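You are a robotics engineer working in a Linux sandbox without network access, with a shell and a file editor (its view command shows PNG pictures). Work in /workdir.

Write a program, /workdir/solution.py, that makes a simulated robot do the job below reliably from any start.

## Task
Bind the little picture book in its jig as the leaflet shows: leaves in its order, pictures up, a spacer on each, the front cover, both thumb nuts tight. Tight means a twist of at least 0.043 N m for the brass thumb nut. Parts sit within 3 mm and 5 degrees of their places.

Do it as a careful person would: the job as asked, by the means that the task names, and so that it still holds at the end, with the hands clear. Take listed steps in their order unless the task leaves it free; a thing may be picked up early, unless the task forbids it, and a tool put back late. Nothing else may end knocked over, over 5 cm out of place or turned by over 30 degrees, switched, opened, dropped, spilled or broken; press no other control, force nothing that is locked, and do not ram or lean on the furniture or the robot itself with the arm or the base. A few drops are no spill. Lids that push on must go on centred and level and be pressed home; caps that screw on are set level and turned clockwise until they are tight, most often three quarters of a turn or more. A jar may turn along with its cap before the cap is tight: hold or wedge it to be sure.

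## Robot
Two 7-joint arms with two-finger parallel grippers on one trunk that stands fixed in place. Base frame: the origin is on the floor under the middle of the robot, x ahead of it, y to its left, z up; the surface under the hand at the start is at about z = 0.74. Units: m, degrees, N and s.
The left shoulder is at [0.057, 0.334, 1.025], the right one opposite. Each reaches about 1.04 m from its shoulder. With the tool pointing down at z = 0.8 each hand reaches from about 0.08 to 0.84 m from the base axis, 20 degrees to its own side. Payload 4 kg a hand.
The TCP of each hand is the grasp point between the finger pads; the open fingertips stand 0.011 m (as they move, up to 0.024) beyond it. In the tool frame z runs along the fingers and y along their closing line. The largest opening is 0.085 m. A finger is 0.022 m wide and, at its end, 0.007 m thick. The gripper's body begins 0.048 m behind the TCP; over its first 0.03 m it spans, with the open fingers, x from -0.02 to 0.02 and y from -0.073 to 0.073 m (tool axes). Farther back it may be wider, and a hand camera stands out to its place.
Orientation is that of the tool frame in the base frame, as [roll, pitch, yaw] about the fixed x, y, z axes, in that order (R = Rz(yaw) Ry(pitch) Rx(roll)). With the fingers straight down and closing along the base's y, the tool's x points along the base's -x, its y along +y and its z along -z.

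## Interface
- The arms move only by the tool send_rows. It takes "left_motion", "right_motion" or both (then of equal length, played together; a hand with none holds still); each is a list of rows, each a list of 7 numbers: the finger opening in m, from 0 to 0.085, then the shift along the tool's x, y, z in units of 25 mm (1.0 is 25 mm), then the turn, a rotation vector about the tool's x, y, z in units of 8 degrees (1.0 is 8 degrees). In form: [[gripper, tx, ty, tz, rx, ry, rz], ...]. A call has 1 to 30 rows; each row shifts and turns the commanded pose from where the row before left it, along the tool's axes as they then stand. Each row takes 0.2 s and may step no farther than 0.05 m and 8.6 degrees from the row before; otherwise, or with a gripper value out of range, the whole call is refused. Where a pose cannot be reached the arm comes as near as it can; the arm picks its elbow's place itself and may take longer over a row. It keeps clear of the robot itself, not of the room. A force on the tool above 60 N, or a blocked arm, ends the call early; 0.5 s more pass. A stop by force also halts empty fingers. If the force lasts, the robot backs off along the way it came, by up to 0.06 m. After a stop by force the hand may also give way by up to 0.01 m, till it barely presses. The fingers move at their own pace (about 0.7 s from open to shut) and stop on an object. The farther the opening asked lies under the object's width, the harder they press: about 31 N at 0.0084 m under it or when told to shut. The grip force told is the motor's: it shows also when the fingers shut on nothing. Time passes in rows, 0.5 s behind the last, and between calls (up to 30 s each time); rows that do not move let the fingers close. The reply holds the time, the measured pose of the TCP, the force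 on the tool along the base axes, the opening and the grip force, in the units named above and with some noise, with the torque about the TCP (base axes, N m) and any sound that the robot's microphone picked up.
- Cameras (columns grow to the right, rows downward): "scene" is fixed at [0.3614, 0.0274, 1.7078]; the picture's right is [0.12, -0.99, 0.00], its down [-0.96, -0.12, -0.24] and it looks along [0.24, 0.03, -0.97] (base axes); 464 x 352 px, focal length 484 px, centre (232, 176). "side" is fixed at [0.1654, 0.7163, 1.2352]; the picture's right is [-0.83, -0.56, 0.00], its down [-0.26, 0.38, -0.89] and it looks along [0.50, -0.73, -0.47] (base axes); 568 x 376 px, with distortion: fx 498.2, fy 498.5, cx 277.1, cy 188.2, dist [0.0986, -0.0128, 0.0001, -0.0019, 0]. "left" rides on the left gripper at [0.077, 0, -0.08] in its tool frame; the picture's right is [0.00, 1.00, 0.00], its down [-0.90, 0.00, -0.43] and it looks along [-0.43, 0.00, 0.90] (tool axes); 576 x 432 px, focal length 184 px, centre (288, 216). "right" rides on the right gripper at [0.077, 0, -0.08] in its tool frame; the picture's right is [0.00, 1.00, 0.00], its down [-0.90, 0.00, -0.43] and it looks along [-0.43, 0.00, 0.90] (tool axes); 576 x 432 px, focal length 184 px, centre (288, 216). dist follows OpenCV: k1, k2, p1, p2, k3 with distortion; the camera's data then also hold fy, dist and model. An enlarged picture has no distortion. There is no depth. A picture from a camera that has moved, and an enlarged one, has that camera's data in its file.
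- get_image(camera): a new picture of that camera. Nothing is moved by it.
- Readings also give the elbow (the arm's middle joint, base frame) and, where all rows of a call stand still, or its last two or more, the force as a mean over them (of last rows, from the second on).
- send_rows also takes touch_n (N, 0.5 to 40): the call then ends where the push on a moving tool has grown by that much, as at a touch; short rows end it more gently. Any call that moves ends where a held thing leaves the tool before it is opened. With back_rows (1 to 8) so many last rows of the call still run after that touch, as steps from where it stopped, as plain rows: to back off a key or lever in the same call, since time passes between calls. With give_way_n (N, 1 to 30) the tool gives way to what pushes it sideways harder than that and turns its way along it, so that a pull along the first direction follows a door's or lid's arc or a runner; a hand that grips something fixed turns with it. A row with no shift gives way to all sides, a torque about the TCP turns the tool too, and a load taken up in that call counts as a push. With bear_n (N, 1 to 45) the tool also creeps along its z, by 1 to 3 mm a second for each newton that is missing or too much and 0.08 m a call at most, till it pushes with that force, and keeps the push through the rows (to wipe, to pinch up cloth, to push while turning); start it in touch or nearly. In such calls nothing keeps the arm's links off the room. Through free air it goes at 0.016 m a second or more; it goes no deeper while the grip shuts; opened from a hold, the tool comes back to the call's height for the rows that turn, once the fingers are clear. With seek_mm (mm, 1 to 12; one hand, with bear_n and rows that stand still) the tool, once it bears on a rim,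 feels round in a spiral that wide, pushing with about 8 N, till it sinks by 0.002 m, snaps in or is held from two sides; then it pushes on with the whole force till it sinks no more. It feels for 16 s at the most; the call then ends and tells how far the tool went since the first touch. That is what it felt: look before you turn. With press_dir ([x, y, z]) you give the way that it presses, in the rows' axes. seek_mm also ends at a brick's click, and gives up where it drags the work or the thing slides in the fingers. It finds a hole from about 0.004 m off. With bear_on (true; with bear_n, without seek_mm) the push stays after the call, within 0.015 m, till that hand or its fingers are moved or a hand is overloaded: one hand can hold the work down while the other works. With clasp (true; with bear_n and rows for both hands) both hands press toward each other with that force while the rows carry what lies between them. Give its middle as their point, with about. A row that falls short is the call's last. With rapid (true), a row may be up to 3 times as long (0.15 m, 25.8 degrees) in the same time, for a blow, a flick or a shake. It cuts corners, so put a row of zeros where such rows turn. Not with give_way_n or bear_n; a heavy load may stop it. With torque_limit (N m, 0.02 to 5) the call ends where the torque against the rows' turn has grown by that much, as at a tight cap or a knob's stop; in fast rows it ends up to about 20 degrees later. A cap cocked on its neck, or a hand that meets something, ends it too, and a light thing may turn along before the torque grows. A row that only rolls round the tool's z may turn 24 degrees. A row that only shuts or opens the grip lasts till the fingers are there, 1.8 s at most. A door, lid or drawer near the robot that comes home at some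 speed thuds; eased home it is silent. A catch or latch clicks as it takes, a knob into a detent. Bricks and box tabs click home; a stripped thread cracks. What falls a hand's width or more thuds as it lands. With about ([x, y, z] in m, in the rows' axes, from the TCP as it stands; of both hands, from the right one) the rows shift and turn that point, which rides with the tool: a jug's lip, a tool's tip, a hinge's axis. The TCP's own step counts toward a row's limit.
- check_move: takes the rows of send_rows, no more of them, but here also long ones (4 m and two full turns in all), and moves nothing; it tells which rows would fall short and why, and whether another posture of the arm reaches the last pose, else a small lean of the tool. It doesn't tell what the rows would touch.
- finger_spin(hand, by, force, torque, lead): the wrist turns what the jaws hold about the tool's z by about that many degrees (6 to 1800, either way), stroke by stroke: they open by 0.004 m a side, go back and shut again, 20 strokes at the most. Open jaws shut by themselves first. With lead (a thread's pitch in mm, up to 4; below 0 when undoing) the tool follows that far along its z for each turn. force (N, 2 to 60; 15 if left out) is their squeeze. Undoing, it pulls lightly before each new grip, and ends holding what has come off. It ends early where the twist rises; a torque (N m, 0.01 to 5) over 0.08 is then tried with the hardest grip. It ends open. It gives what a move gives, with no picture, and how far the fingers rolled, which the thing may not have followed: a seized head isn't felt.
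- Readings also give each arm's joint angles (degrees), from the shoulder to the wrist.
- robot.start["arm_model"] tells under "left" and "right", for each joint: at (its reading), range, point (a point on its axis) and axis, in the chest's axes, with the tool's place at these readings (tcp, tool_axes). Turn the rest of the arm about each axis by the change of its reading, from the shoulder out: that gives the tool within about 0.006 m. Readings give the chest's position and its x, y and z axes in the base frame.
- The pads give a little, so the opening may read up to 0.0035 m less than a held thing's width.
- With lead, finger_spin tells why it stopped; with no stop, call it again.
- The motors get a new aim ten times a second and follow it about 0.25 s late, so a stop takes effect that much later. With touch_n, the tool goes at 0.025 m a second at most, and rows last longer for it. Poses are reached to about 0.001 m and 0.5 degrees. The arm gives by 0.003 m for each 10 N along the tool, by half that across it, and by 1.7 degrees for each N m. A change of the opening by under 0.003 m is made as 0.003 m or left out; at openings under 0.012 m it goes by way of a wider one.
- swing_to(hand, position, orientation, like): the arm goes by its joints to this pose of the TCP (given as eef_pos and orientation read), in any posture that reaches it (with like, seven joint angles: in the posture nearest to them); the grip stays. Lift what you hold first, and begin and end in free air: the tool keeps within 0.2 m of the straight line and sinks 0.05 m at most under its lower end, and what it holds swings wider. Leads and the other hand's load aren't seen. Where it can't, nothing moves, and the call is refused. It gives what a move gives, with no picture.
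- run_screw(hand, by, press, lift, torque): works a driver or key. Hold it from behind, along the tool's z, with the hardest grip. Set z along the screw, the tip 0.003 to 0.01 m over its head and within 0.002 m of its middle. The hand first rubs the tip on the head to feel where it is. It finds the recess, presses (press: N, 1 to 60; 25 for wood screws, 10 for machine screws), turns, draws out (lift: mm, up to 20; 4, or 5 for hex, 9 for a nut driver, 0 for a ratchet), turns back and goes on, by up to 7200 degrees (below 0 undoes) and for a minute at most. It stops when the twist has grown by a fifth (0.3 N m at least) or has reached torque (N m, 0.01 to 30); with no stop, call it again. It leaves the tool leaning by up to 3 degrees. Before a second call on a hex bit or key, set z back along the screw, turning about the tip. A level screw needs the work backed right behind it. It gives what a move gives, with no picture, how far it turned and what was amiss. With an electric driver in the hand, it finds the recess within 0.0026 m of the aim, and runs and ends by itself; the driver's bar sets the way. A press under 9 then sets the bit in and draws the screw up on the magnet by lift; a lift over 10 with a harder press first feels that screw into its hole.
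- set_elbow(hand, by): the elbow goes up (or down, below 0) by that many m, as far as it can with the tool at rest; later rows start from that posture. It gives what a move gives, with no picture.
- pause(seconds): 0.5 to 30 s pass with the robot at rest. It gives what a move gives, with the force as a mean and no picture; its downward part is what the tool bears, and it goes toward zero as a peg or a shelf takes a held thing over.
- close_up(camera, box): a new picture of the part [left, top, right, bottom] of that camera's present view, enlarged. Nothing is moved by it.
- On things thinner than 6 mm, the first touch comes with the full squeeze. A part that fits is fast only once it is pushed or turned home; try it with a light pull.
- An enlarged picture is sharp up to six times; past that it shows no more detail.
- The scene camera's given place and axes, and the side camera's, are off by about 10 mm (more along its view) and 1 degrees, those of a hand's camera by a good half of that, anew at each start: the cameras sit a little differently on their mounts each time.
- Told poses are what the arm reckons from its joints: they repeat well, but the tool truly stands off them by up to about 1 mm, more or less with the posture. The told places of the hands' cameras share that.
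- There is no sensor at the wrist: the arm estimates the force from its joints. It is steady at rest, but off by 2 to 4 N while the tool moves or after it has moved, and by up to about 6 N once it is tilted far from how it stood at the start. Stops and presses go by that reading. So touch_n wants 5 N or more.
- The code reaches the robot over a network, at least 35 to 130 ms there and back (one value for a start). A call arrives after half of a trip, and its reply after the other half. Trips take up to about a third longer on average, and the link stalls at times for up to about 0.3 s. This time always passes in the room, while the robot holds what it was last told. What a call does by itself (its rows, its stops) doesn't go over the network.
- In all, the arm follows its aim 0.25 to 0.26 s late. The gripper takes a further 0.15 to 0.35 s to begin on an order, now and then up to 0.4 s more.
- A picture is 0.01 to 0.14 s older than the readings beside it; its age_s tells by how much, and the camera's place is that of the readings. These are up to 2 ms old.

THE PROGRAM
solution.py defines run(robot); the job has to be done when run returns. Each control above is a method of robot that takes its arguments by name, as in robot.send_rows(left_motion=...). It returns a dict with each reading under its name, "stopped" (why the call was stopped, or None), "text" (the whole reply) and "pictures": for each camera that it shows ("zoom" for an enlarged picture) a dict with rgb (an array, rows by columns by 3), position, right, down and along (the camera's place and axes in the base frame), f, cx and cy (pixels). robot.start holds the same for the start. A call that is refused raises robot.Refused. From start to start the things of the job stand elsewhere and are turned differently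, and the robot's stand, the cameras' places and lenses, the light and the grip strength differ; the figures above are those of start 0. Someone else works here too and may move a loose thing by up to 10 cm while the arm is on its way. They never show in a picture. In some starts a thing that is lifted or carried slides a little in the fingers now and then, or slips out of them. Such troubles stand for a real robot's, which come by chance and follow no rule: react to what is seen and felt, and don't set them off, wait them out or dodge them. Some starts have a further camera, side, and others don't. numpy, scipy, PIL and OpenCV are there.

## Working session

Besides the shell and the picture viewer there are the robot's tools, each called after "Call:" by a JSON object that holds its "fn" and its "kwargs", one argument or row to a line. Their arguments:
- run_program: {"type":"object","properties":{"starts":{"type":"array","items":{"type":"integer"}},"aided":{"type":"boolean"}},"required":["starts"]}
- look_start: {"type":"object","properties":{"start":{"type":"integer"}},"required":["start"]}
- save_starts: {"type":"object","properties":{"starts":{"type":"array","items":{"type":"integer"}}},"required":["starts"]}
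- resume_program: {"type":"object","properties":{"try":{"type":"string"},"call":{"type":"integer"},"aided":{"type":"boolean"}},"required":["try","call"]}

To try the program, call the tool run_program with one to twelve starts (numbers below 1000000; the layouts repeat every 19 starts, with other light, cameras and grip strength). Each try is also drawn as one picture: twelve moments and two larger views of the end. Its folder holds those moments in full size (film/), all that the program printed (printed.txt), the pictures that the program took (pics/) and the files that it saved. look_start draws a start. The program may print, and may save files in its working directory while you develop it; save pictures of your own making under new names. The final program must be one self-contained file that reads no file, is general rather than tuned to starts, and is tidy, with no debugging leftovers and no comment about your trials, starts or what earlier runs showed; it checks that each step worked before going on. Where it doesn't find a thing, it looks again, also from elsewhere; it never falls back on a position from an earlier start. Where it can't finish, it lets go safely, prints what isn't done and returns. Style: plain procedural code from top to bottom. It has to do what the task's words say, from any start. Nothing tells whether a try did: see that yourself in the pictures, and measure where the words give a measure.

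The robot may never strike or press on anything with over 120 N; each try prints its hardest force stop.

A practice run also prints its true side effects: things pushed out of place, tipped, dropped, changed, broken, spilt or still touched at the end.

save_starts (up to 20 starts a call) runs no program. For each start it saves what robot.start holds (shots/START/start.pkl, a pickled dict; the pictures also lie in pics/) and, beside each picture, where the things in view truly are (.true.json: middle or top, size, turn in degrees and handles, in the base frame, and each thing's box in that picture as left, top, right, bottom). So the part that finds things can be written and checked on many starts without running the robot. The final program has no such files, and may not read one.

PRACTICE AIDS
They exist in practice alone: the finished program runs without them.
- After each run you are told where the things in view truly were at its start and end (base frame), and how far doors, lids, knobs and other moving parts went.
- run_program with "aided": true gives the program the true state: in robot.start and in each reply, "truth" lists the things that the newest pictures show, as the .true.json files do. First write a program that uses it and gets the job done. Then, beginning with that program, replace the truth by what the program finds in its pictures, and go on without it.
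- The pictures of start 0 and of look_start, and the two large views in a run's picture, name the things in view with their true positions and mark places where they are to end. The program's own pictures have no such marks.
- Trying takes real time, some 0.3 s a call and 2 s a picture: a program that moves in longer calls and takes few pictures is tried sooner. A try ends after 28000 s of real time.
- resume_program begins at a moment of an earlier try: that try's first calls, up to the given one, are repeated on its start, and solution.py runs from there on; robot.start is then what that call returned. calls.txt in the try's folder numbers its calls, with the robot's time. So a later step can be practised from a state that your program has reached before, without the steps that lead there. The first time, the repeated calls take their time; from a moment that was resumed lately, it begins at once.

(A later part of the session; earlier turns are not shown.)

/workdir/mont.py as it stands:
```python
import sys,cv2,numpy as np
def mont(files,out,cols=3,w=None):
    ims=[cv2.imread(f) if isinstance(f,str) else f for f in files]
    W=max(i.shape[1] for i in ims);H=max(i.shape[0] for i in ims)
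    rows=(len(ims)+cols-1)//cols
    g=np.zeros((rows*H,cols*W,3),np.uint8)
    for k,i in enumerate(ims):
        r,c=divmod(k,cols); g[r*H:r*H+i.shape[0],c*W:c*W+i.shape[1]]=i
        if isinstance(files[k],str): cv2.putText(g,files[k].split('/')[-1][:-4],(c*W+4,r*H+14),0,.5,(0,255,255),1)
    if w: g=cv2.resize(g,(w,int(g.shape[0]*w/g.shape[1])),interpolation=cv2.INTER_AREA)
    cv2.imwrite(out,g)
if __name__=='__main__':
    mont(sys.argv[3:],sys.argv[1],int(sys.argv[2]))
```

Call:
{"fn": "run_program", "kwargs": {
  "starts": [0,15,3,13]
}}

```text
start 0: the program ran to its end; ended at 1397 s after 856 calls; force stops 0; side effects: none; picture: runs/019_start0/film.png
truly, at the start (base frame, m): blue picture leaf middle [0.604, 0.179, 0.756], turned 2.0 degrees; card spacer middle [0.52, 0.11, 0.755], turned -76.0 degrees; pink picture leaf middle [0.637, -0.179, 0.756], turned -3.0 degrees; card spacer middle [0.531, 0.068, 0.755], turned -76.0 degrees; green picture leaf middle [0.598, 0.339, 0.756], turned 2.0 degrees; card spacer middle [0.542, 0.025, 0.755], turned -76.0 degrees; yellow picture leaf middle [0.601, 0.259, 0.756], turned 2.0 degrees; card spacer middle [0.553, -0.018, 0.755], turned -76.0 degrees; front cover middle [0.642, -0.099, 0.756], turned -3.0 degrees; brass thumb nut middle [0.553, -0.082, 0.746], turned 14.0 degrees; brass thumb nut middle [0.483, -0.136, 0.746], turned 113.0 degrees; long leaf rest middle [0.601, 0.259, 0.747], turned -88.0 degrees; blue pen barrel middle [0.518, -0.373, 0.794], turned -90.0 degrees; red pen barrel middle [0.56, -0.373, 0.794], turned -90.0 degrees; blue tape gun middle [0.479, 0.539, 0.769], turned 10.0 degrees; purple pen barrel middle [0.602, -0.373, 0.794], turned -90.0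 degrees
truly, at the end (base frame, m): blue picture leaf middle [0.663, 0.041, 0.764], turned -88.0 degrees; card spacer middle [0.661, 0.088, 0.774], turned -88.0 degrees; pink picture leaf middle [0.663, 0.041, 0.769], turned -88.0 degrees; card spacer middle [0.661, 0.087, 0.778], turned -89.0 degrees; green picture leaf middle [0.663, 0.041, 0.773], turned -88.0 degrees; card spacer middle [0.661, 0.088, 0.769], turned -88.0 degrees; yellow picture leaf middle [0.663, 0.041, 0.777], turned -88.0 degrees; card spacer middle [0.661, 0.088, 0.765], turned -88.0 degrees; front cover middle [0.663, 0.041, 0.782], turned -88.0 degrees; brass thumb nut middle [0.553, -0.082, 0.746], turned 14.0 degrees; brass thumb nut middle [0.681, 0.088, 0.79], turned 156.0 degrees; red pen refill middle [0.52, -0.422, 0.807], turned -90.0 degrees; blue pen barrel middle [0.518, -0.373, 0.794], turned -90.0 degrees; black pen refill middle [0.56, -0.419, 0.806], turned -90.0 degrees; red pen barrel middle [0.56, -0.373, 0.794], turned -90.0 degrees; blue tape gun middle [0.479, 0.539, 0.769], turned 10.0 degrees
#456 Setback: the thumb nut does not get tight
#496 Setback: the thumb nut cannot be made out from close by
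#537 Setback: the thumb nut cannot be made out from close by
#578 Setback: the thumb nut cannot be made out from close by
#619 Setback: the thumb nut cannot be made out from close by
#660 Setback: the thumb nut cannot be made out from close by
#701 Setback: the thumb nut cannot be made out from close by
#853 Setback: the thumb nut does not get tight
#855 Not finished: the thumb nuts (a thumb nut could not be screwed on).

start 15: the program ran to its end; ended at 1464 s after 1021 calls; force stops 0; side effects: none; picture: runs/019_start15/film.png
truly, at the start (base frame, m): blue picture leaf middle [0.678, 0.086, 0.756], turned -11.0 degrees; card spacer middle [0.651, -0.002, 0.755], turned -88.0 degrees; pink picture leaf middle [0.754, -0.283, 0.756], turned 10.0 degrees; card spacer middle [0.653, -0.046, 0.755], turned -88.0 degrees; green picture leaf middle [0.71, 0.243, 0.756], turned -11.0 degrees; card spacer middle [0.654, -0.09, 0.755], turned -88.0 degrees; yellow picture leaf middle [0.694, 0.164, 0.756], turned -11.0 degrees; card spacer middle [0.656, -0.134, 0.755], turned -88.0 degrees; front cover middle [0.74, -0.204, 0.756], turned 10.0 degrees; brass thumb nut middle [0.592, -0.13, 0.746], turned -169.0 degrees; brass thumb nut middle [0.638, -0.241, 0.746], turned 115.0 degrees; long leaf rest middle [0.694, 0.164, 0.747], turned -101.0 degrees; blue pen barrel middle [0.618, -0.473, 0.794], turned -90.0 degrees; red pen barrel middle [0.66, -0.473, 0.794], turned -90.0 degrees; blue tape gun middle [0.579, 0.439, 0.769], turned 10.0 degrees; red pen refill middle [0.618, -0.519, 0.806], turned -90.0 degrees
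truly, at the end (base frame, m): blue picture leaf middle [0.759, -0.058, 0.764], turned -89.0 degrees; card spacer middle [0.759, -0.011, 0.769], turned -89.0 degrees; pink picture leaf middle [0.76, -0.058, 0.769], turned -89.0 degrees; card spacer middle [0.76, -0.011, 0.774], turned -89.0 degrees; green picture leaf middle [0.76, -0.058, 0.773], turned -89.0 degrees; card spacer middle [0.759, -0.011, 0.765], turned -89.0 degrees; yellow picture leaf middle [0.76, -0.058, 0.777], turned -90.0 degrees; card spacer middle [0.76, -0.011, 0.778], turned -89.0 degrees; front cover middle [0.761, -0.058, 0.782], turned -89.0 degrees; brass thumb nut middle [0.592, -0.13, 0.746], turned -169.0 degrees; brass thumb nut middle [0.779, -0.011, 0.79], turned 175.0 degrees; blue pen barrel middle [0.618, -0.473, 0.794], turned -90.0 degrees; blue tape gun middle [0.579, 0.439, 0.769], turned 10.0 degrees; red pen refill middle [0.618, -0.519, 0.806], turned -90.0 degrees; red pen barrel middle [0.66, -0.473, 0.794], turned -90.0 degrees; brown carton right bottom flap middle [0.46, 0.655, 0.744], turned to -0.0 degrees (shut 90.0, open 0.0)
truly, parts that move: brown carton right bottom flap turns from 90 (shut) to 0 (open) degrees: -0 at the start, -0 to -0 on the way, -0 at the end
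#138 Setback: the spacer has turned too far in the fingers
#221 Setback: the spacer has turned too far in the fingers
#305 Setback: the spacer has turned too far in the fingers
#635 Setback: the right hand was stopped: stopped in row 16 (right hand): the held thing left the tool; the commanded pose is now the m
#678 Setback: the right hand was stopped: stopped in row 16 (right hand): the held thing left the tool; the commanded pose is now the m
#831 Setback: the right hand was stopped: stopped in row 16 (right hand): the held thing left the tool; the commanded pose is now the m
#874 Setback: the right hand was stopped: stopped in row 16 (right hand): the held thing left the tool; the commanded pose is now the m
#917 Setback: the right hand was stopped: stopped in row 16 (right hand): the held thing left the tool; the commanded pose is now the m
#943 Setback: the right hand was stopped: stopped in row 16 (right hand): the held thing left the tool; the commanded pose is now the m
#969 Setback: the right hand was stopped: stopped in row 16 (right hand): the held thing left the tool; the commanded pose is now the m
#1017 Setback: the right hand was stopped: stopped in row 16 (right hand): the held thing left the tool; the commanded pose is now the m
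#1019 Not finished: the thumb nuts (a thumb nut could not be screwed on).

start 3: the program ran to its end; ended at 432 s after 359 calls; force stops 0; side effects: none; picture: runs/019_start3/film.png
truly, at the start (base frame, m): blue picture leaf middle [0.641, 0.069, 0.756], turned 9.0 degrees; card spacer middle [0.525, -0.011, 0.755], turned -97.0 degrees; pink picture leaf middle [0.711, -0.302, 0.756], turned -34.0 degrees; card spacer middle [0.52, -0.055, 0.755], turned -97.0 degrees; green picture leaf middle [0.615, 0.227, 0.756], turned 9.0 degrees; card spacer middle [0.515, -0.098, 0.755], turned -97.0 degrees; yellow picture leaf middle [0.628, 0.148, 0.756], turned 9.0 degrees; card spacer middle [0.51, -0.142, 0.755], turned -97.0 degrees; front cover middle [0.756, -0.236, 0.756], turned -34.0 degrees; brass thumb nut middle [0.603, -0.26, 0.746], turned 69.0 degrees; brass thumb nut middle [0.539, -0.206, 0.746], turned 82.0 degrees; blue pen barrel middle [0.518, -0.473, 0.794], turned -90.0 degrees; red pen barrel middle [0.56, -0.473, 0.794], turned -90.0 degrees; red pen refill middle [0.518, -0.519, 0.806], turned -90.0 degrees; purple pen barrel middle [0.602, -0.473, 0.794], turned -90.0 degrees; black pen refill middle [0.56, -0.519, 0.806], turned -90.0 degrees
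truly, at the end (base frame, m): blue picture leaf middle [0.66, -0.06, 0.764], turned -90.0 degrees; card spacer middle [0.66, -0.013, 0.765], turned -90.0 degrees; pink picture leaf middle [0.659, -0.06, 0.769], turned -91.0 degrees; card spacer middle [0.66, -0.013, 0.769], turned -91.0 degrees; green picture leaf middle [0.659, -0.06, 0.773], turned -90.0 degrees; card spacer middle [0.66, -0.014, 0.774], turned -90.0 degrees; yellow picture leaf middle [0.659, -0.06, 0.777], turned -90.0 degrees; card spacer middle [0.66, -0.013, 0.778], turned -90.0 degrees; front cover middle [0.659, -0.06, 0.782], turned -91.0 degrees; brass thumb nut middle [0.68, -0.013, 0.793], turned 28.0 degrees; brass thumb nut middle [0.539, -0.206, 0.746], turned 82.0 degrees; back cover middle [0.66, -0.06, 0.775], turned -90.0 degrees; binding jig middle [0.66, -0.06, 0.751], turned -90.0 degrees; binding leaflet middle [0.828, 0.067, 0.873], turned -93.0 degrees; long leaf rest middle [0.628, 0.148, 0.747], turned -81.0 degrees; spacer rest middle [0.517, -0.076, 0.747], turned -97.0 degrees
#355 Not finished: the thumb nuts (row 1 steps farther than a row can; nothing moved).
#360 A hand is not parked: the right hand falls short of its aim

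start 13: the program ran to its end; ended at 1322 s after 814 calls; force stops 0; side effects: none; picture: runs/019_start13/film.png
truly, at the start (base frame, m): blue picture leaf middle [0.544, 0.184, 0.756], turned -2.0 degrees; card spacer middle [0.478, 0.117, 0.755], turned -89.0 degrees; pink picture leaf middle [0.592, -0.177, 0.756], turned -2.0 degrees; card spacer middle [0.479, 0.073, 0.755], turned -89.0 degrees; green picture leaf middle [0.55, 0.344, 0.756], turned -2.0 degrees; card spacer middle [0.479, 0.029, 0.755], turned -89.0 degrees; yellow picture leaf middle [0.547, 0.264, 0.756], turned -2.0 degrees; card spacer middle [0.48, -0.015, 0.755], turned -89.0 degrees; front cover middle [0.595, -0.097, 0.756], turned -2.0 degrees; brass thumb nut middle [0.471, -0.085, 0.746], turned 101.0 degrees; brass thumb nut middle [0.435, -0.102, 0.746], turned -16.0 degrees; short leaf rest middle [0.593, -0.137, 0.747], turned -92.0 degrees; back cover middle [0.61, 0.04, 0.775], turned -90.0 degrees; binding jig middle [0.61, 0.04, 0.751], turned -90.0 degrees; long leaf rest middle [0.547, 0.264, 0.747], turned -92.0 degrees; spacer rest middle [0.479, 0.051, 0.747], turned -89.0 degrees
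truly, at the end (base frame, m): blue picture leaf middle [0.612, 0.04, 0.764], turned -88.0 degrees; card spacer middle [0.61, 0.087, 0.774], turned -88.0 degrees; pink picture leaf middle [0.612, 0.04, 0.769], turned -88.0 degrees; card spacer middle [0.611, 0.087, 0.778], turned -88.0 degrees; green picture leaf middle [0.612, 0.04, 0.773], turned -88.0 degrees; card spacer middle [0.61, 0.087, 0.769], turned -88.0 degrees; yellow picture leaf middle [0.612, 0.04, 0.777], turned -88.0 degrees; card spacer middle [0.61, 0.087, 0.765], turned -88.0 degrees; front cover middle [0.613, 0.04, 0.782], turned -88.0 degrees; brass thumb nut middle [0.452, -0.15, 0.746], turned -97.0 degrees; brass thumb nut middle [0.63, 0.087, 0.79], turned 39.0 degrees; red pen refill middle [0.468, -0.419, 0.806], turned -90.0 degrees; blue pen barrel middle [0.468, -0.373, 0.794], turned -90.0 degrees; black pen refill middle [0.51, -0.419, 0.806], turned -90.0 degrees; red pen barrel middle [0.51, -0.373, 0.794], turned -90.0 degrees; green pen refill middle [0.552, -0.419, 0.806], turned -90.0 degrees
#295 Setback: the left hand was stopped: stopped in row 3 (left hand): the held thing left the tool; the commanded pose is now the meas
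#522 Setback: the thumb nut does not get tight
#543 Setback: the thumb nut is not where it was
#583 Setback: the thumb nut cannot be made out in the fingers
#628 Setback: the thumb nut cannot be made out in the fingers
#674 Setback: the thumb nut cannot be made out in the fingers
#719 Setback: the thumb nut cannot be made out in the fingers
#764 Setback: the thumb nut cannot be made out in the fingers
#808 Setback: the thumb nut cannot be made out in the fingers
#813 Not finished: the thumb nuts (a thumb nut could not be screwed on).
```

```bash
cd /workdir; for s in 0 13; do echo == $s; grep -E "SPIN|NUT|PRINT|PLAN nut" runs/019_start$s/log.txt | cut -c1-150 | head -24; done; echo == 3; tail -32 runs/019_start3/log.txt | cut -c1-210
```

```text
== 0
 304.6 #309 PLAN nut ('left', -50, 0, [-45, -90, 0, -135, 45, 90])
 333.8 #332 NUT gap 5.45
 395.8 #335 SPIN 720.0 6 None
 403.7 #340 NUT gap 4.21
 464.4 #343 SPIN 720.0 6 None
 471.6 #348 NUT gap 2.04
 529.4 #351 SPIN 616.0 6 the twist at the wrist rose to the torque asked for
 535.6 #356 NUT gap 1.17
 550.3 #359 SPIN 2.0 2 the twist at the wrist rose to the torque asked for
 557.5 #364 NUT gap 1.01
 572.5 #367 SPIN 2.0 2 the twist at the wrist rose to the torque asked for
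 579.6 #372 NUT gap 0.56
 594.4 #375 SPIN 2.0 2 the twist at the wrist rose to the torque asked for
 601.4 #380 NUT gap 0.93
 616.1 #383 SPIN 2.0 2 the twist at the wrist rose to the torque asked for
 623.2 #388 NUT gap 0.77
 638.2 #391 SPIN 2.0 2 the twist at the wrist rose to the torque asked for
 644.8 #396 NUT gap 0.95
 659.5 #399 SPIN 2.0 2 the twist at the wrist rose to the torque asked for
 666.9 #404 NUT gap 0.86
 681.7 #407 SPIN 2.0 2 the twist at the wrist rose to the torque asked for
 688.8 #412 NUT gap 1.41
 703.8 #415 SPIN 2.0 2 the twist at the wrist rose to the torque asked for
 711.0 #420 NUT gap 1.46
== 13
 321.9 #295 PRINT Setback: the left hand was stopped: stopped in row 3 (left hand): the held thing left the tool; the commanded pose is now the measur
 400.1 #375 PLAN nut ('left', -50, 0, [-45, -90, 0, -135, 45, 90])
 430.1 #398 NUT gap 4.98
 491.6 #401 SPIN 720.0 6 None
 498.9 #406 NUT gap 3.23
 561.2 #409 SPIN 720.0 6 None
 568.8 #414 NUT gap 1.78
 626.8 #417 SPIN 611.0 6 the twist at the wrist rose to the torque asked for
 633.4 #422 NUT gap 0.33
 649.3 #425 SPIN 13.0 2 the twist at the wrist rose to the torque asked for
 656.4 #430 NUT gap 0.53
 671.9 #433 SPIN 18.0 2 the twist at the wrist rose to the torque asked for
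 678.8 #438 NUT gap 0.49
 694.4 #441 SPIN 18.0 2 the twist at the wrist rose to the torque asked for
 701.1 #446 NUT gap 0.36
 717.2 #449 SPIN 18.0 2 the twist at the wrist rose to the torque asked for
 723.9 #454 NUT gap 0.29
 740.2 #457 SPIN 18.0 2 the twist at the wrist rose to the torque asked for
 747.1 #462 NUT gap 0.45
 763.2 #465 SPIN 18.0 2 the twist at the wrist rose to the torque asked for
 769.9 #470 NUT gap 0.32
 785.7 #473 SPIN 18.0 2 the twist at the wrist rose to the torque asked for
 792.6 #478 NUT gap 0.22
 808.5 #481 SPIN 18.0 2 the twist at the wrist rose to the torque asked for
== 3
 345.0 #330   mv r 1 (603.6 -259.4 788.9|-179.8 0.1 44.8) err [ 0.44  0.17 -0.06] F [-1.0, -2.6, 0.5] w 0.026 0.1  
 346.2 #331   mv r 3 (603.2 -259.3 780.9|-179.8 0.1 44.8) err [ 0.04  0.27 -0.06] F [0.1, -2.0, 2.3] w 0.026 0.0  
 347.7 #332   mv r 5 (603.2 -259.3 766.7|-179.8 0.0 44.8) err [ 0.08  0.51 -0.31] F [0.1, -1.7, 1.1] w 0.026 0.1 {'touch_n': 6} 
 349.3 #333   mv r 2 (603.3 -259.3 766.5|-179.8 0.1 44.8) err [ 0.17  0.46 -0.48] F [-0.4, -1.7, 1.2] w 0.014 27.0  
 350.5 #334   mv r 3 (603.1 -259.0 787.2|-179.8 0.1 44.8) err [-0.05  0.71  0.27] F [-0.7, -3.8, -0.8] w 0.014 27.3  
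 350.5 #335 fit155 in_hand nut q 1.00 n 26 (602.7 -259.0 760.8|0.1 0.0 -0.0) d (0.1 0.1 0.0|0.0 -0.0 -0.0)
 351.6 #336   mv r 2 (603.4 -259.9 828.6|-179.7 0.1 44.8) err [ 0.26 -0.26  0.11] F [0.0, -3.0, -0.3] w 0.014 27.1  
 354.9 #337   mv r 10 (682.1 -25.8 830.5|-179.9 0.5 98.1) err [-0.08 -0.63 -0.52] F [0.9, -0.8, 0.0] w 0.014 27.1  
 354.9 #338 fit156 in_hand nut q 0.88 n 23 (682.2 -26.6 803.7|-0.2 0.2 53.3) d (0.0 0.0 0.0|0.0 -0.0 -0.0) jig: (-13.1 -21.7 42.5|-0.2 0.2 -37.0)
 354.9 #339 fit157 measure_jig jig q 1.00 n 148 (660.5 -13.4 761.2|0.0 -0.1 90.2) d (0.2 -0.1 -0.0|0.0 -0.1 -0.0)
 354.9 #340 fit158 start_nut posts q 0.97 n 35 (660.8 -13.5 761.3|0.0 -0.0 90.2) d (-0.1 -0.2 0.0|0.0 -0.0 -0.0) jig: (-0.1 -0.2 0.0|0.0 -0.0 -0.0)
 356.8 #341   mv r 1 (679.8 -13.8 827.8|180.0 0.3 98.0) err [-0.91 -0.61  0.79] F [0.2, -0.6, 0.4] w 0.014 26.7  
 357.9 #342   mv r 3 (679.7 -13.5 819.2|-179.9 0.3 98.0) err [-1.01 -0.31  0.19] F [0.7, -3.1, 2.5] w 0.014 27.0  
 360.3 #343   mv r 9 (680.8 -13.2 815.4|180.0 0.3 98.0) err [-0.82 -0.3   4.55] F [-1.2, -3.8, 7.5] w 0.014 26.9 {'touch_n': 6} 
 364.2 #344   mv r 16 (681.4 -13.1 815.2|-179.7 0.0 2.0) err [0.31 0.34 0.3 ] F [-0.4, -3.4, 6.3] w 0.014 27.4  
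 366.0 #345   mv r 2 (681.4 -13.2 815.3|-179.7 0.1 2.0) err [0.28 0.21 0.37] F [0.1, -3.3, 1.2] w 0.024 0.1  
 366.8 #346   mv r 1 (681.4 -13.1 815.3|-179.7 0.1 2.0) err [0.25 0.29 0.33] F [0.1, -3.4, 1.3] w 0.024 0.0  
 371.0 #348   mv r 17 (681.6 -13.1 811.2|-179.7 0.1 98.2) err [ 0.89  0.03 -3.8 ] F [-1.7, -4.1, 0.0] w 0.024 0.1  
 371.0 #349 fit159 nut_on_post nut q 0.83 n 123 (681.1 -12.7 789.2|0.0 -0.0 0.0) d (0.3 0.7 0.3|0.0 -0.0 0.0) jig: (0.6 -20.6 28.0|0.0 -0.0 -90.2)
 371.0 #349 NUT gap 5.98
 373.5 #350   mv r 9 (681.3 -12.8 811.3|-179.5 0.0 49.8) err [0.15 0.53 0.1 ] F [0.8, -3.0, 1.1] w 0.024 0.1  
 374.3 #351   mv r 1 (681.1 -12.7 816.4|179.9 0.0 49.8) err [-0.02  0.01  0.24] F [-1.1, -1.6, 0.0] w 0.024 0.2  
 423.5 #352 SPIN 720.0 5 None
 424.5 #353   mv r 2 (681.0 -12.8 814.7|-179.8 0.6 -130.1) err [0. 0. 0.] F [-0.6, -1.3, 0.9] w 0.0248 0.0  
 427.2 #355 PRINT Not finished: the thumb nuts (row 1 steps farther than a row can; nothing moved).
 427.2 #355 STATE e355
 428.2 #356   mv r 2 (680.7 -12.4 814.6|-179.9 0.3 -167.9) err [ 0.1 -0.2  0.2] F [-1.6, -3.5, 0.2] w 0.0248 0.2  
 429.2 #357   mv r 2 (680.2 -12.4 831.3|-179.8 0.4 -167.9) err [-0.41 -0.18  0.56] F [-0.2, -4.0, -1.0] w 0.0248 0.1  
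 430.0 #358   mv r 4 (679.0 -12.3 843.8|-179.8 0.4 -167.4) err [  2.25   1.92 -89.95] F [-1.0, -2.6, -0.1] w 0.0248 0.1  
 430.8 #359   mv r 4 (677.1 -12.6 856.5|-179.8 0.5 -167.4) err [  0.35   1.62 -77.25] F [0.2, -3.6, 0.5] w 0.0248 0.1  
 431.6 #360   mv r 3 (675.6 -11.8 866.7|-179.8 0.5 -166.9) err [ -1.15   2.42 -67.05] F [-0.6, -3.2, -0.2] w 0.0248 0.2  
 431.6 #360 PRINT A hand is not parked: the right hand falls short of its aim
```

```bash
cd /workdir; L=runs/019_start15/log.txt; grep -B9 -m1 "turned too far" $L | cut -c1-200; grep -E "SPIN|NUT|PRINT|PLAN nut" $L | cut -c1-120 | sed -n 4,22p; grep -B7 -A3 -m1 "PRINT Setback: the right" $L | cut -c1-220; echo; L=runs/019_start13/log.txt;  grep -B3 -A32 -m1 "PRINT Setback: the left" $L | grep -v "mv" | cut -c1-200;  grep -B5 -m1 "in the fingers" $L | cut -c1-200
```

```text
 140.3 #130   mv r 5 (654.2 -93.4 771.3|179.6 -28.1 92.2) err [ 0.19 -0.1   0.29] F [0.9, 0.5, 1.6] w 0.0631 0.1 {'touch_n': 6} 
 141.6 #131   mv r 2 (654.2 -93.4 771.3|179.6 -28.1 92.2) err [ 0.17 -0.09  0.26] F [0.9, 0.6, 1.8] w 0.0559 17.5  
 142.8 #132   mv r 3 (654.1 -93.7 791.8|179.6 -28.1 92.2) err [ 0.05 -0.38  0.74] F [1.8, 0.0, 1.2] w 0.0559 18.7  
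 142.8 #133 fit078 in_hand spacer q 1.00 n 107 (654.0 -90.0 773.8|-0.3 -1.4 91.9) d (0.0 0.2 0.7|-0.1 -1.3 -0.1)
 143.8 #134   mv r 2 (654.5 -93.8 828.3|179.6 -28.0 92.2) err [ 0.45 -0.44  0.19] F [0.5, 1.5, 0.6] w 0.0559 17.8  
 145.5 #135   mv r 5 (758.5 -15.9 828.0|-179.9 -26.5 89.9) err [-1.04  0.96 -0.07] F [-0.6, 0.0, 2.0] w 0.0559 17.8  
 146.4 #136   mv r 1 (759.6 -17.1 818.7|180.0 -26.5 89.8) err [ 0.06 -0.24  0.53] F [2.3, 0.3, 0.1] w 0.0559 18.1  
 146.4 #137 fit079 in_hand spacer q 1.00 n 107 (759.1 -13.6 800.6|-0.1 -0.7 89.7) d (0.1 -0.0 0.1|-0.1 -0.9 -0.0) jig: (0.1 0.3 38.3|-0.1 -0.7 -0.0)
 146.4 #138 fit080 measure_jig jig q 0.76 n 63 (759.9 -12.5 762.0|0.0 0.0 89.9) d (1.3 -0.6 -0.3|0.0 0.0 0.2)
 146.4 #138 PRINT Setback: the spacer has turned too far in the fingers
 490.9 #487 PLAN nut ('right', 20, 24, [0, 45, -45, 90, -90, 135])
 519.7 #510 NUT gap 5.80
 577.5 #538 NUT gap 3.99
 634.0 #566 NUT gap 2.27
 691.2 #594 NUT gap 2.08
 748.8 #622 NUT gap 1.26
 777.0 #635 PRINT Setback: the right hand was stopped: stopped in row 16 (right hand): the held thing left the tool; the
 787.9 #652 PLAN nut ('right', 20, 24, [20])
 799.3 #658 NUT gap 0.35
 832.2 #670 SPIN 1.0 2 the twist at the wrist rose to the torque asked for
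 839.2 #675 NUT gap 1.31
 846.3 #678 PRINT Setback: the right hand was stopped: stopped in row 16 (right hand): the held thing left the tool; the
 856.4 #695 PLAN nut ('right', 20, 24, [20])
 866.5 #701 NUT gap 0.68
 911.4 #718 SPIN 1.0 2 the twist at the wrist rose to the torque asked for
 919.0 #723 NUT gap 0.38
 953.9 #735 SPIN 1.0 2 the twist at the wrist rose to the torque asked for
 961.3 #740 NUT gap 0.97
1016.9 #762 SPIN 1.0 2 the twist at the wrist rose to the torque asked for
 761.7 #629   mv r 2 (775.9 -18.5 814.5|180.0 -23.9 67.8) err [-0.36  0.02  0.81] F [2.7, -2.3, 2.3] w 0.0137 18.2  
 765.5 #630   mv r 16 (770.4 -7.5 815.1|180.0 -23.7 -27.9) err [-2.32  0.69  1.33] F [-1.5, -1.4, 2.9] w 0.0139 17.2  
 766.8 #631   mv r 2 (771.6 -7.2 814.7|-179.7 -24.0 -28.0) err [-0.89  0.92  0.79] F [-0.9, -1.1, 2.7] w 0.0236 0.0  
 770.7 #632   mv r 16 (774.7 -18.1 814.4|179.8 -24.1 68.0) err [-1.4   0.75  0.41] F [0.8, 0.0, 3.3] w 0.0236 0.0  
 771.5 #633   mv r 1 (776.0 -18.4 814.9|179.7 -24.1 68.0) err [-0.39  0.13  1.51] F [1.0, -1.3, 1.9] w 0.0236 0.1  
 772.9 #634   mv r 2 (775.7 -18.2 814.4|179.7 -24.0 67.9) err [-0.65  0.32  0.86] F [1.0, -3.3, 1.6] w 0.0132 17.6  
 777.0 #635   mv r 16 (769.9 -6.5 819.4|179.8 -24.3 -27.6) err [-2.84  1.75  5.77] F [-2.3, -1.8, 3.2] w 0.0076 0.9  stopped in row 16 (right hand): the held thing left the tool; the commanded pose is now th
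 777.0 #635 PRINT Setback: the right hand was stopped: stopped in row 16 (right hand): the held thing left the tool; the commanded pose is now the measured one
 777.0 #635 STATE e635
 778.5 #636   mv r 2 (770.4 -6.8 818.9|179.8 -24.3 -27.7) err [ 0.5 -0.3 -0.5] F [-1.7, -1.3, 0.8] w 0.0096 0.1  
 779.4 #637   mv r 2 (770.1 -6.8 832.4|179.8 -24.3 -27.7) err [ 0.15 -0.27 -0.72] F [0.1, -1.1, 0.3] w 0.0096 0.0  

 319.4 #293 fit150 in_hand yellow q 0.98 n 298 (502.1 263.9 774.0|0.2 -0.2 179.6) d (-0.5 0.8 -0.2|0.0 -0.0 0.9)
 321.9 #295 PRINT Setback: the left hand was stopped: stopped in row 3 (left hand): the held thing left the tool; the commanded pose is now the measured one
 321.9 #295 STATE e295
 324.2 #297 fit151 measure_jig jig q 0.68 n 162 (608.9 85.8 761.9|-0.0 -0.0 90.6) d (-0.3 1.1 0.5|-0.0 -0.0 0.0)
 325.2 #299 fit152 in_stack yellow q 0.00 n 0 (608.9 85.8 775.4|0.0 0.0 90.6) d (0.0 0.0 0.0|0.0 0.0 0.0) jig: (0.0 0.0 13.5|0.0 0.0 0.0)
 327.6 #301 wide301
 327.6 #302 fit153 spot yellow q 0.98 n 328 (503.6 254.2 754.2|0.0 -0.3 173.9) d (0.1 -0.2 2.7|0.0 -0.3 -0.1)
 327.6 #302 fit154 spot yellow q 0.98 n 329 (503.6 254.2 754.2|-0.0 -0.3 174.0) d (0.2 -0.3 2.7|-0.0 -0.3 -0.0)
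 327.6 #303 fit155 spot yellow q 0.00 n 0 (597.2 244.1 751.5|0.0 0.0 -6.0) d (0.0 0.0 0.0|0.0 0.0 0.0)
 327.6 #303 fit156 spot yellow q 0.00 n 0 (597.2 244.1 751.5|0.0 0.0 -6.0) d (0.0 0.0 0.0|0.0 0.0 0.0)
 330.1 #305 fit157 examine yellow q 0.96 n 323 (504.7 254.0 754.2|0.1 -0.1 173.9) d (-1.1 0.1 -0.0|0.1 0.2 0.0)
 331.6 #307 fit158 examine yellow q 0.80 n 524 (504.7 253.9 754.0|-0.4 -0.2 174.0) d (0.0 0.0 -0.2|-0.6 -0.1 0.0)
 333.5 #309 fit159 examine yellow q 0.73 n 727 (504.7 254.1 754.4|-0.2 -0.3 173.9) d (0.1 -0.1 0.4|0.2 -0.1 -0.0)
 333.5 #309 PLAN yellow (-24, 0, 0) left (-24.0 -0.0 17.3|180.0 0.0 180.0) 0
 335.9 #312 fit160 pick_flat yellow q 0.97 n 326 (505.0 254.3 753.8|-0.1 -0.3 174.0) d (-0.4 -0.2 -0.6|0.1 0.1 0.0)
 342.8 #318 fit161 in_hand yellow q 0.98 n 299 (505.2 254.0 774.8|-0.2 -0.2 173.8) d (-0.4 0.5 0.1|-0.1 0.0 -0.1)
 347.9 #322 fit162 in_hand yellow q 0.98 n 299 (609.3 85.7 800.1|0.0 -0.0 90.4) d (-0.0 -0.0 0.0|0.1 -0.0 0.0) jig: (-0.1 -0.4 38.2|0.0 -0.0 -0.2)
 347.9 #323 fit163 measure_jig jig q 0.99 n 105 (609.9 85.7 761.7|0.0 -0.1 90.6) d (-0.0 -1.0 -0.2|0.0 -0.1 0.0)
 998.9 #579   mv l 2 (631.1 86.3 818.8|-179.9 -0.2 -2.1) err [ 1.47 -0.33  0.33] F [-4.0, 1.8, 14.9] w 0.0132 21.3  
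1000.8 #580   mv l 9 (631.0 86.1 818.8|-179.9 0.1 -2.1) err [ 2.7  -0.82  8.62] F [-3.5, 0.8, 4.2] w 0.0132 21.4 {'touch_n': 6} stopped in row 7 (left hand): the force on the tool changed by as much a
1001.7 #581   mv l 1 (630.0 86.9 827.7|-179.9 0.1 -2.1) err [-1.    0.8  -1.04] F [-2.9, 0.0, -0.2] w 0.0132 20.6  
1002.5 #582   mv l 1 (617.1 87.8 830.7|-179.9 0.0 -2.1) err [-0.53  0.75  0.23] F [-1.0, 0.1, 1.6] w 0.0132 20.1  
1002.5 #583 fit220 in_hand nut q 0.00 n 13 (618.1 87.5 804.3|0.0 -0.0 -2.0) d (0.0 -0.0 0.0|-0.0 0.0 -0.0) jig: (1.3 -8.1 43.8|0.0 -0.0 -92.5)
1002.5 #583 PRINT Setback: the thumb nut cannot be made out in the fingers
```

```bash
cd /workdir; grep -E "examine nut|spot nut" runs/019_start0/log.txt | sed -n 6,26p | cut -c1-150; grep -E "nut_on_post" runs/019_start0/log.txt | head -8| cut -c1-170; F=$(grep -m1 "examine nut" runs/019_start0/log.txt | grep -o "fit[0-9]*" | cut -c4-); G=$(grep "nut_on_post" runs/019_start0/log.txt | sed -n 8p| grep -o "fit[0-9]*" | cut -c4-);  python3 mont.py v/a.png 3 runs/019_start0/fits/$F.jpg runs/019_start0/fits/$G.jpg runs/019_start13/fits/220.jpg runs/019_start13/fits/151.jpg runs/019_start13/fits/159.jpg runs/019_start15/fits/080.jpg
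```

```text
  90.2 #106 fit080 spot nut q 0.93 n 67 (483.7 -135.0 743.9|0.0 -0.0 -0.0) d (2.2 1.5 6.9|0.0 -0.0 -0.0)
 819.4 #463 fit166 spot nut q 0.95 n 72 (551.6 -83.3 738.5|0.0 0.0 0.0) d (-4.9 -3.8 1.5|0.0 0.0 0.0)
 819.4 #463 fit167 spot nut q 1.00 n 76 (555.7 -80.3 743.1|-0.0 -0.0 0.0) d (-0.8 -0.8 6.1|-0.0 -0.0 0.0)
 819.4 #464 fit168 spot nut q 0.39 n 28 (661.9 98.0 737.0|-0.0 0.0 0.0) d (-2.6 3.5 0.0|-0.0 0.0 0.0) jig: (10.8 -2.3 -24.3|-0.0 0.0 -90.0)
 819.4 #464 fit169 spot nut q 0.42 n 30 (668.0 94.7 752.8|-0.0 0.0 0.0) d (3.5 0.2 15.8|-0.0 0.0 0.0) jig: (7.5 -8.4 -8.5|-0.0 0.0 -90.0)
 819.4 #465 fit170 spot nut q 0.00 n 11 (631.5 501.0 737.0|0.0 0.0 0.0) d (0.0 0.0 0.0|0.0 0.0 0.0)
 819.4 #465 fit171 spot nut q 0.00 n 11 (631.5 501.0 737.0|0.0 0.0 0.0) d (0.0 0.0 0.0|0.0 0.0 0.0)
 819.4 #466 fit172 spot nut q 0.26 n 19 (616.3 113.8 737.0|0.0 -0.0 -0.0) d (-3.2 1.3 -0.0|0.0 -0.0 -0.0)
 819.4 #466 fit173 spot nut q 0.28 n 20 (617.3 113.3 738.4|0.0 -0.0 -0.0) d (-2.2 0.8 1.4|0.0 -0.0 -0.0)
 819.4 #467 fit174 spot nut q 0.19 n 14 (578.0 -21.2 737.0|-0.0 -0.0 -0.0) d (-1.0 -1.7 0.0|-0.0 -0.0 -0.0)
 819.4 #467 fit175 spot nut q 0.17 n 12 (581.4 -18.9 748.2|-0.0 -0.0 0.0) d (2.4 0.6 11.2|-0.0 -0.0 0.0)
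 821.3 #470 fit176 spot nut q 0.83 n 63 (551.6 -83.9 738.5|0.0 0.0 -0.0) d (-3.4 -2.9 1.5|0.0 0.0 -0.0)
 821.3 #470 fit177 spot nut q 1.00 n 76 (556.0 -79.6 742.8|0.0 -0.0 -0.0) d (1.0 1.4 5.8|0.0 -0.0 -0.0)
 821.3 #471 fit178 spot nut q 0.32 n 23 (657.4 75.8 737.0|0.0 0.0 -0.0) d (1.9 -0.7 0.0|0.0 0.0 -0.0) jig: (-11.5 2.3 -24.3|0.0 0.0 -90.0)
 821.3 #471 fit179 spot nut q 0.44 n 32 (670.4 82.7 767.3|0.0 0.0 0.0) d (14.9 6.2 30.3|0.0 0.0 0.0) jig: (-4.6 -10.7 6.0|0.0 0.0 -90.0)
 821.3 #472 fit180 spot nut q 0.00 n 12 (633.0 502.5 737.0|0.0 0.0 0.0) d (0.0 0.0 0.0|0.0 0.0 0.0)
 821.3 #472 fit181 spot nut q 0.00 n 12 (633.0 502.5 737.0|0.0 0.0 0.0) d (0.0 0.0 0.0|0.0 0.0 0.0)
 821.3 #473 fit182 spot nut q 0.18 n 14 (542.7 125.0 737.0|0.0 0.0 0.0) d (-0.3 2.0 0.0|0.0 0.0 0.0)
 821.3 #473 fit183 spot nut q 0.17 n 13 (542.1 125.0 738.6|0.0 0.0 0.0) d (-0.9 2.0 1.6|0.0 0.0 0.0)
 821.3 #474 fit184 spot nut q 0.32 n 24 (555.6 -79.9 737.3|0.0 0.0 -0.0) d (-8.4 -7.9 0.3|0.0 0.0 -0.0)
 821.3 #474 fit185 spot nut q 0.45 n 34 (559.4 -76.3 743.9|0.0 0.0 -0.0) d (-4.6 -4.3 6.9|0.0 0.0 -0.0)
 333.8 #332 fit149 nut_on_post nut q 0.78 n 112 (679.8 88.1 788.7|0.0 -0.0 -0.0) d (-0.2 0.7 -0.7|0.0 -0.0 -0.0) jig: (0.4 -20.3 27.4|0.0 -0.0 -90.1)
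 403.7 #340 fit150 nut_on_post nut q 0.58 n 86 (680.8 88.3 787.4|-0.0 -0.0 0.0) d (1.0 0.1 -1.2|-0.0 -0.0 0.0) jig: (0.5 -21.3 26.2|-0.0 -0.0 -90.1)
 471.6 #348 fit151 nut_on_post nut q 0.76 n 109 (679.8 87.2 785.3|0.0 -0.0 0.0) d (-1.0 -1.0 -2.2|0.0 -0.0 0.0) jig: (-0.5 -20.3 24.0|0.0 -0.0 -90.1)
 535.6 #356 fit152 nut_on_post nut q 0.55 n 82 (680.0 87.6 784.4|-0.0 -0.0 -0.0) d (0.2 0.3 -0.9|-0.0 -0.0 -0.0) jig: (-0.2 -20.5 23.2|-0.0 -0.0 -90.1)
 557.5 #364 fit153 nut_on_post nut q 0.67 n 97 (680.8 87.1 784.2|-0.0 -0.0 0.0) d (0.7 -0.5 -0.2|-0.0 -0.0 0.0) jig: (-0.7 -21.3 23.0|-0.0 -0.0 -90.1)
 579.6 #372 fit154 nut_on_post nut q 0.67 n 97 (680.9 87.8 783.8|-0.0 -0.0 -0.0) d (0.1 0.7 -0.4|-0.0 -0.0 -0.0) jig: (0.0 -21.4 22.6|-0.0 -0.0 -90.1)
 601.4 #380 fit155 nut_on_post nut q 0.68 n 98 (680.7 88.0 784.2|-0.0 -0.0 -0.0) d (-0.2 0.2 0.4|-0.0 -0.0 -0.0) jig: (0.3 -21.2 22.9|-0.0 -0.0 -90.1)
 623.2 #388 fit156 nut_on_post nut q 0.62 n 90 (680.7 88.1 784.0|-0.0 -0.0 -0.0) d (0.0 0.0 -0.2|-0.0 -0.0 -0.0) jig: (0.3 -21.3 22.8|-0.0 -0.0 -90.1)
```

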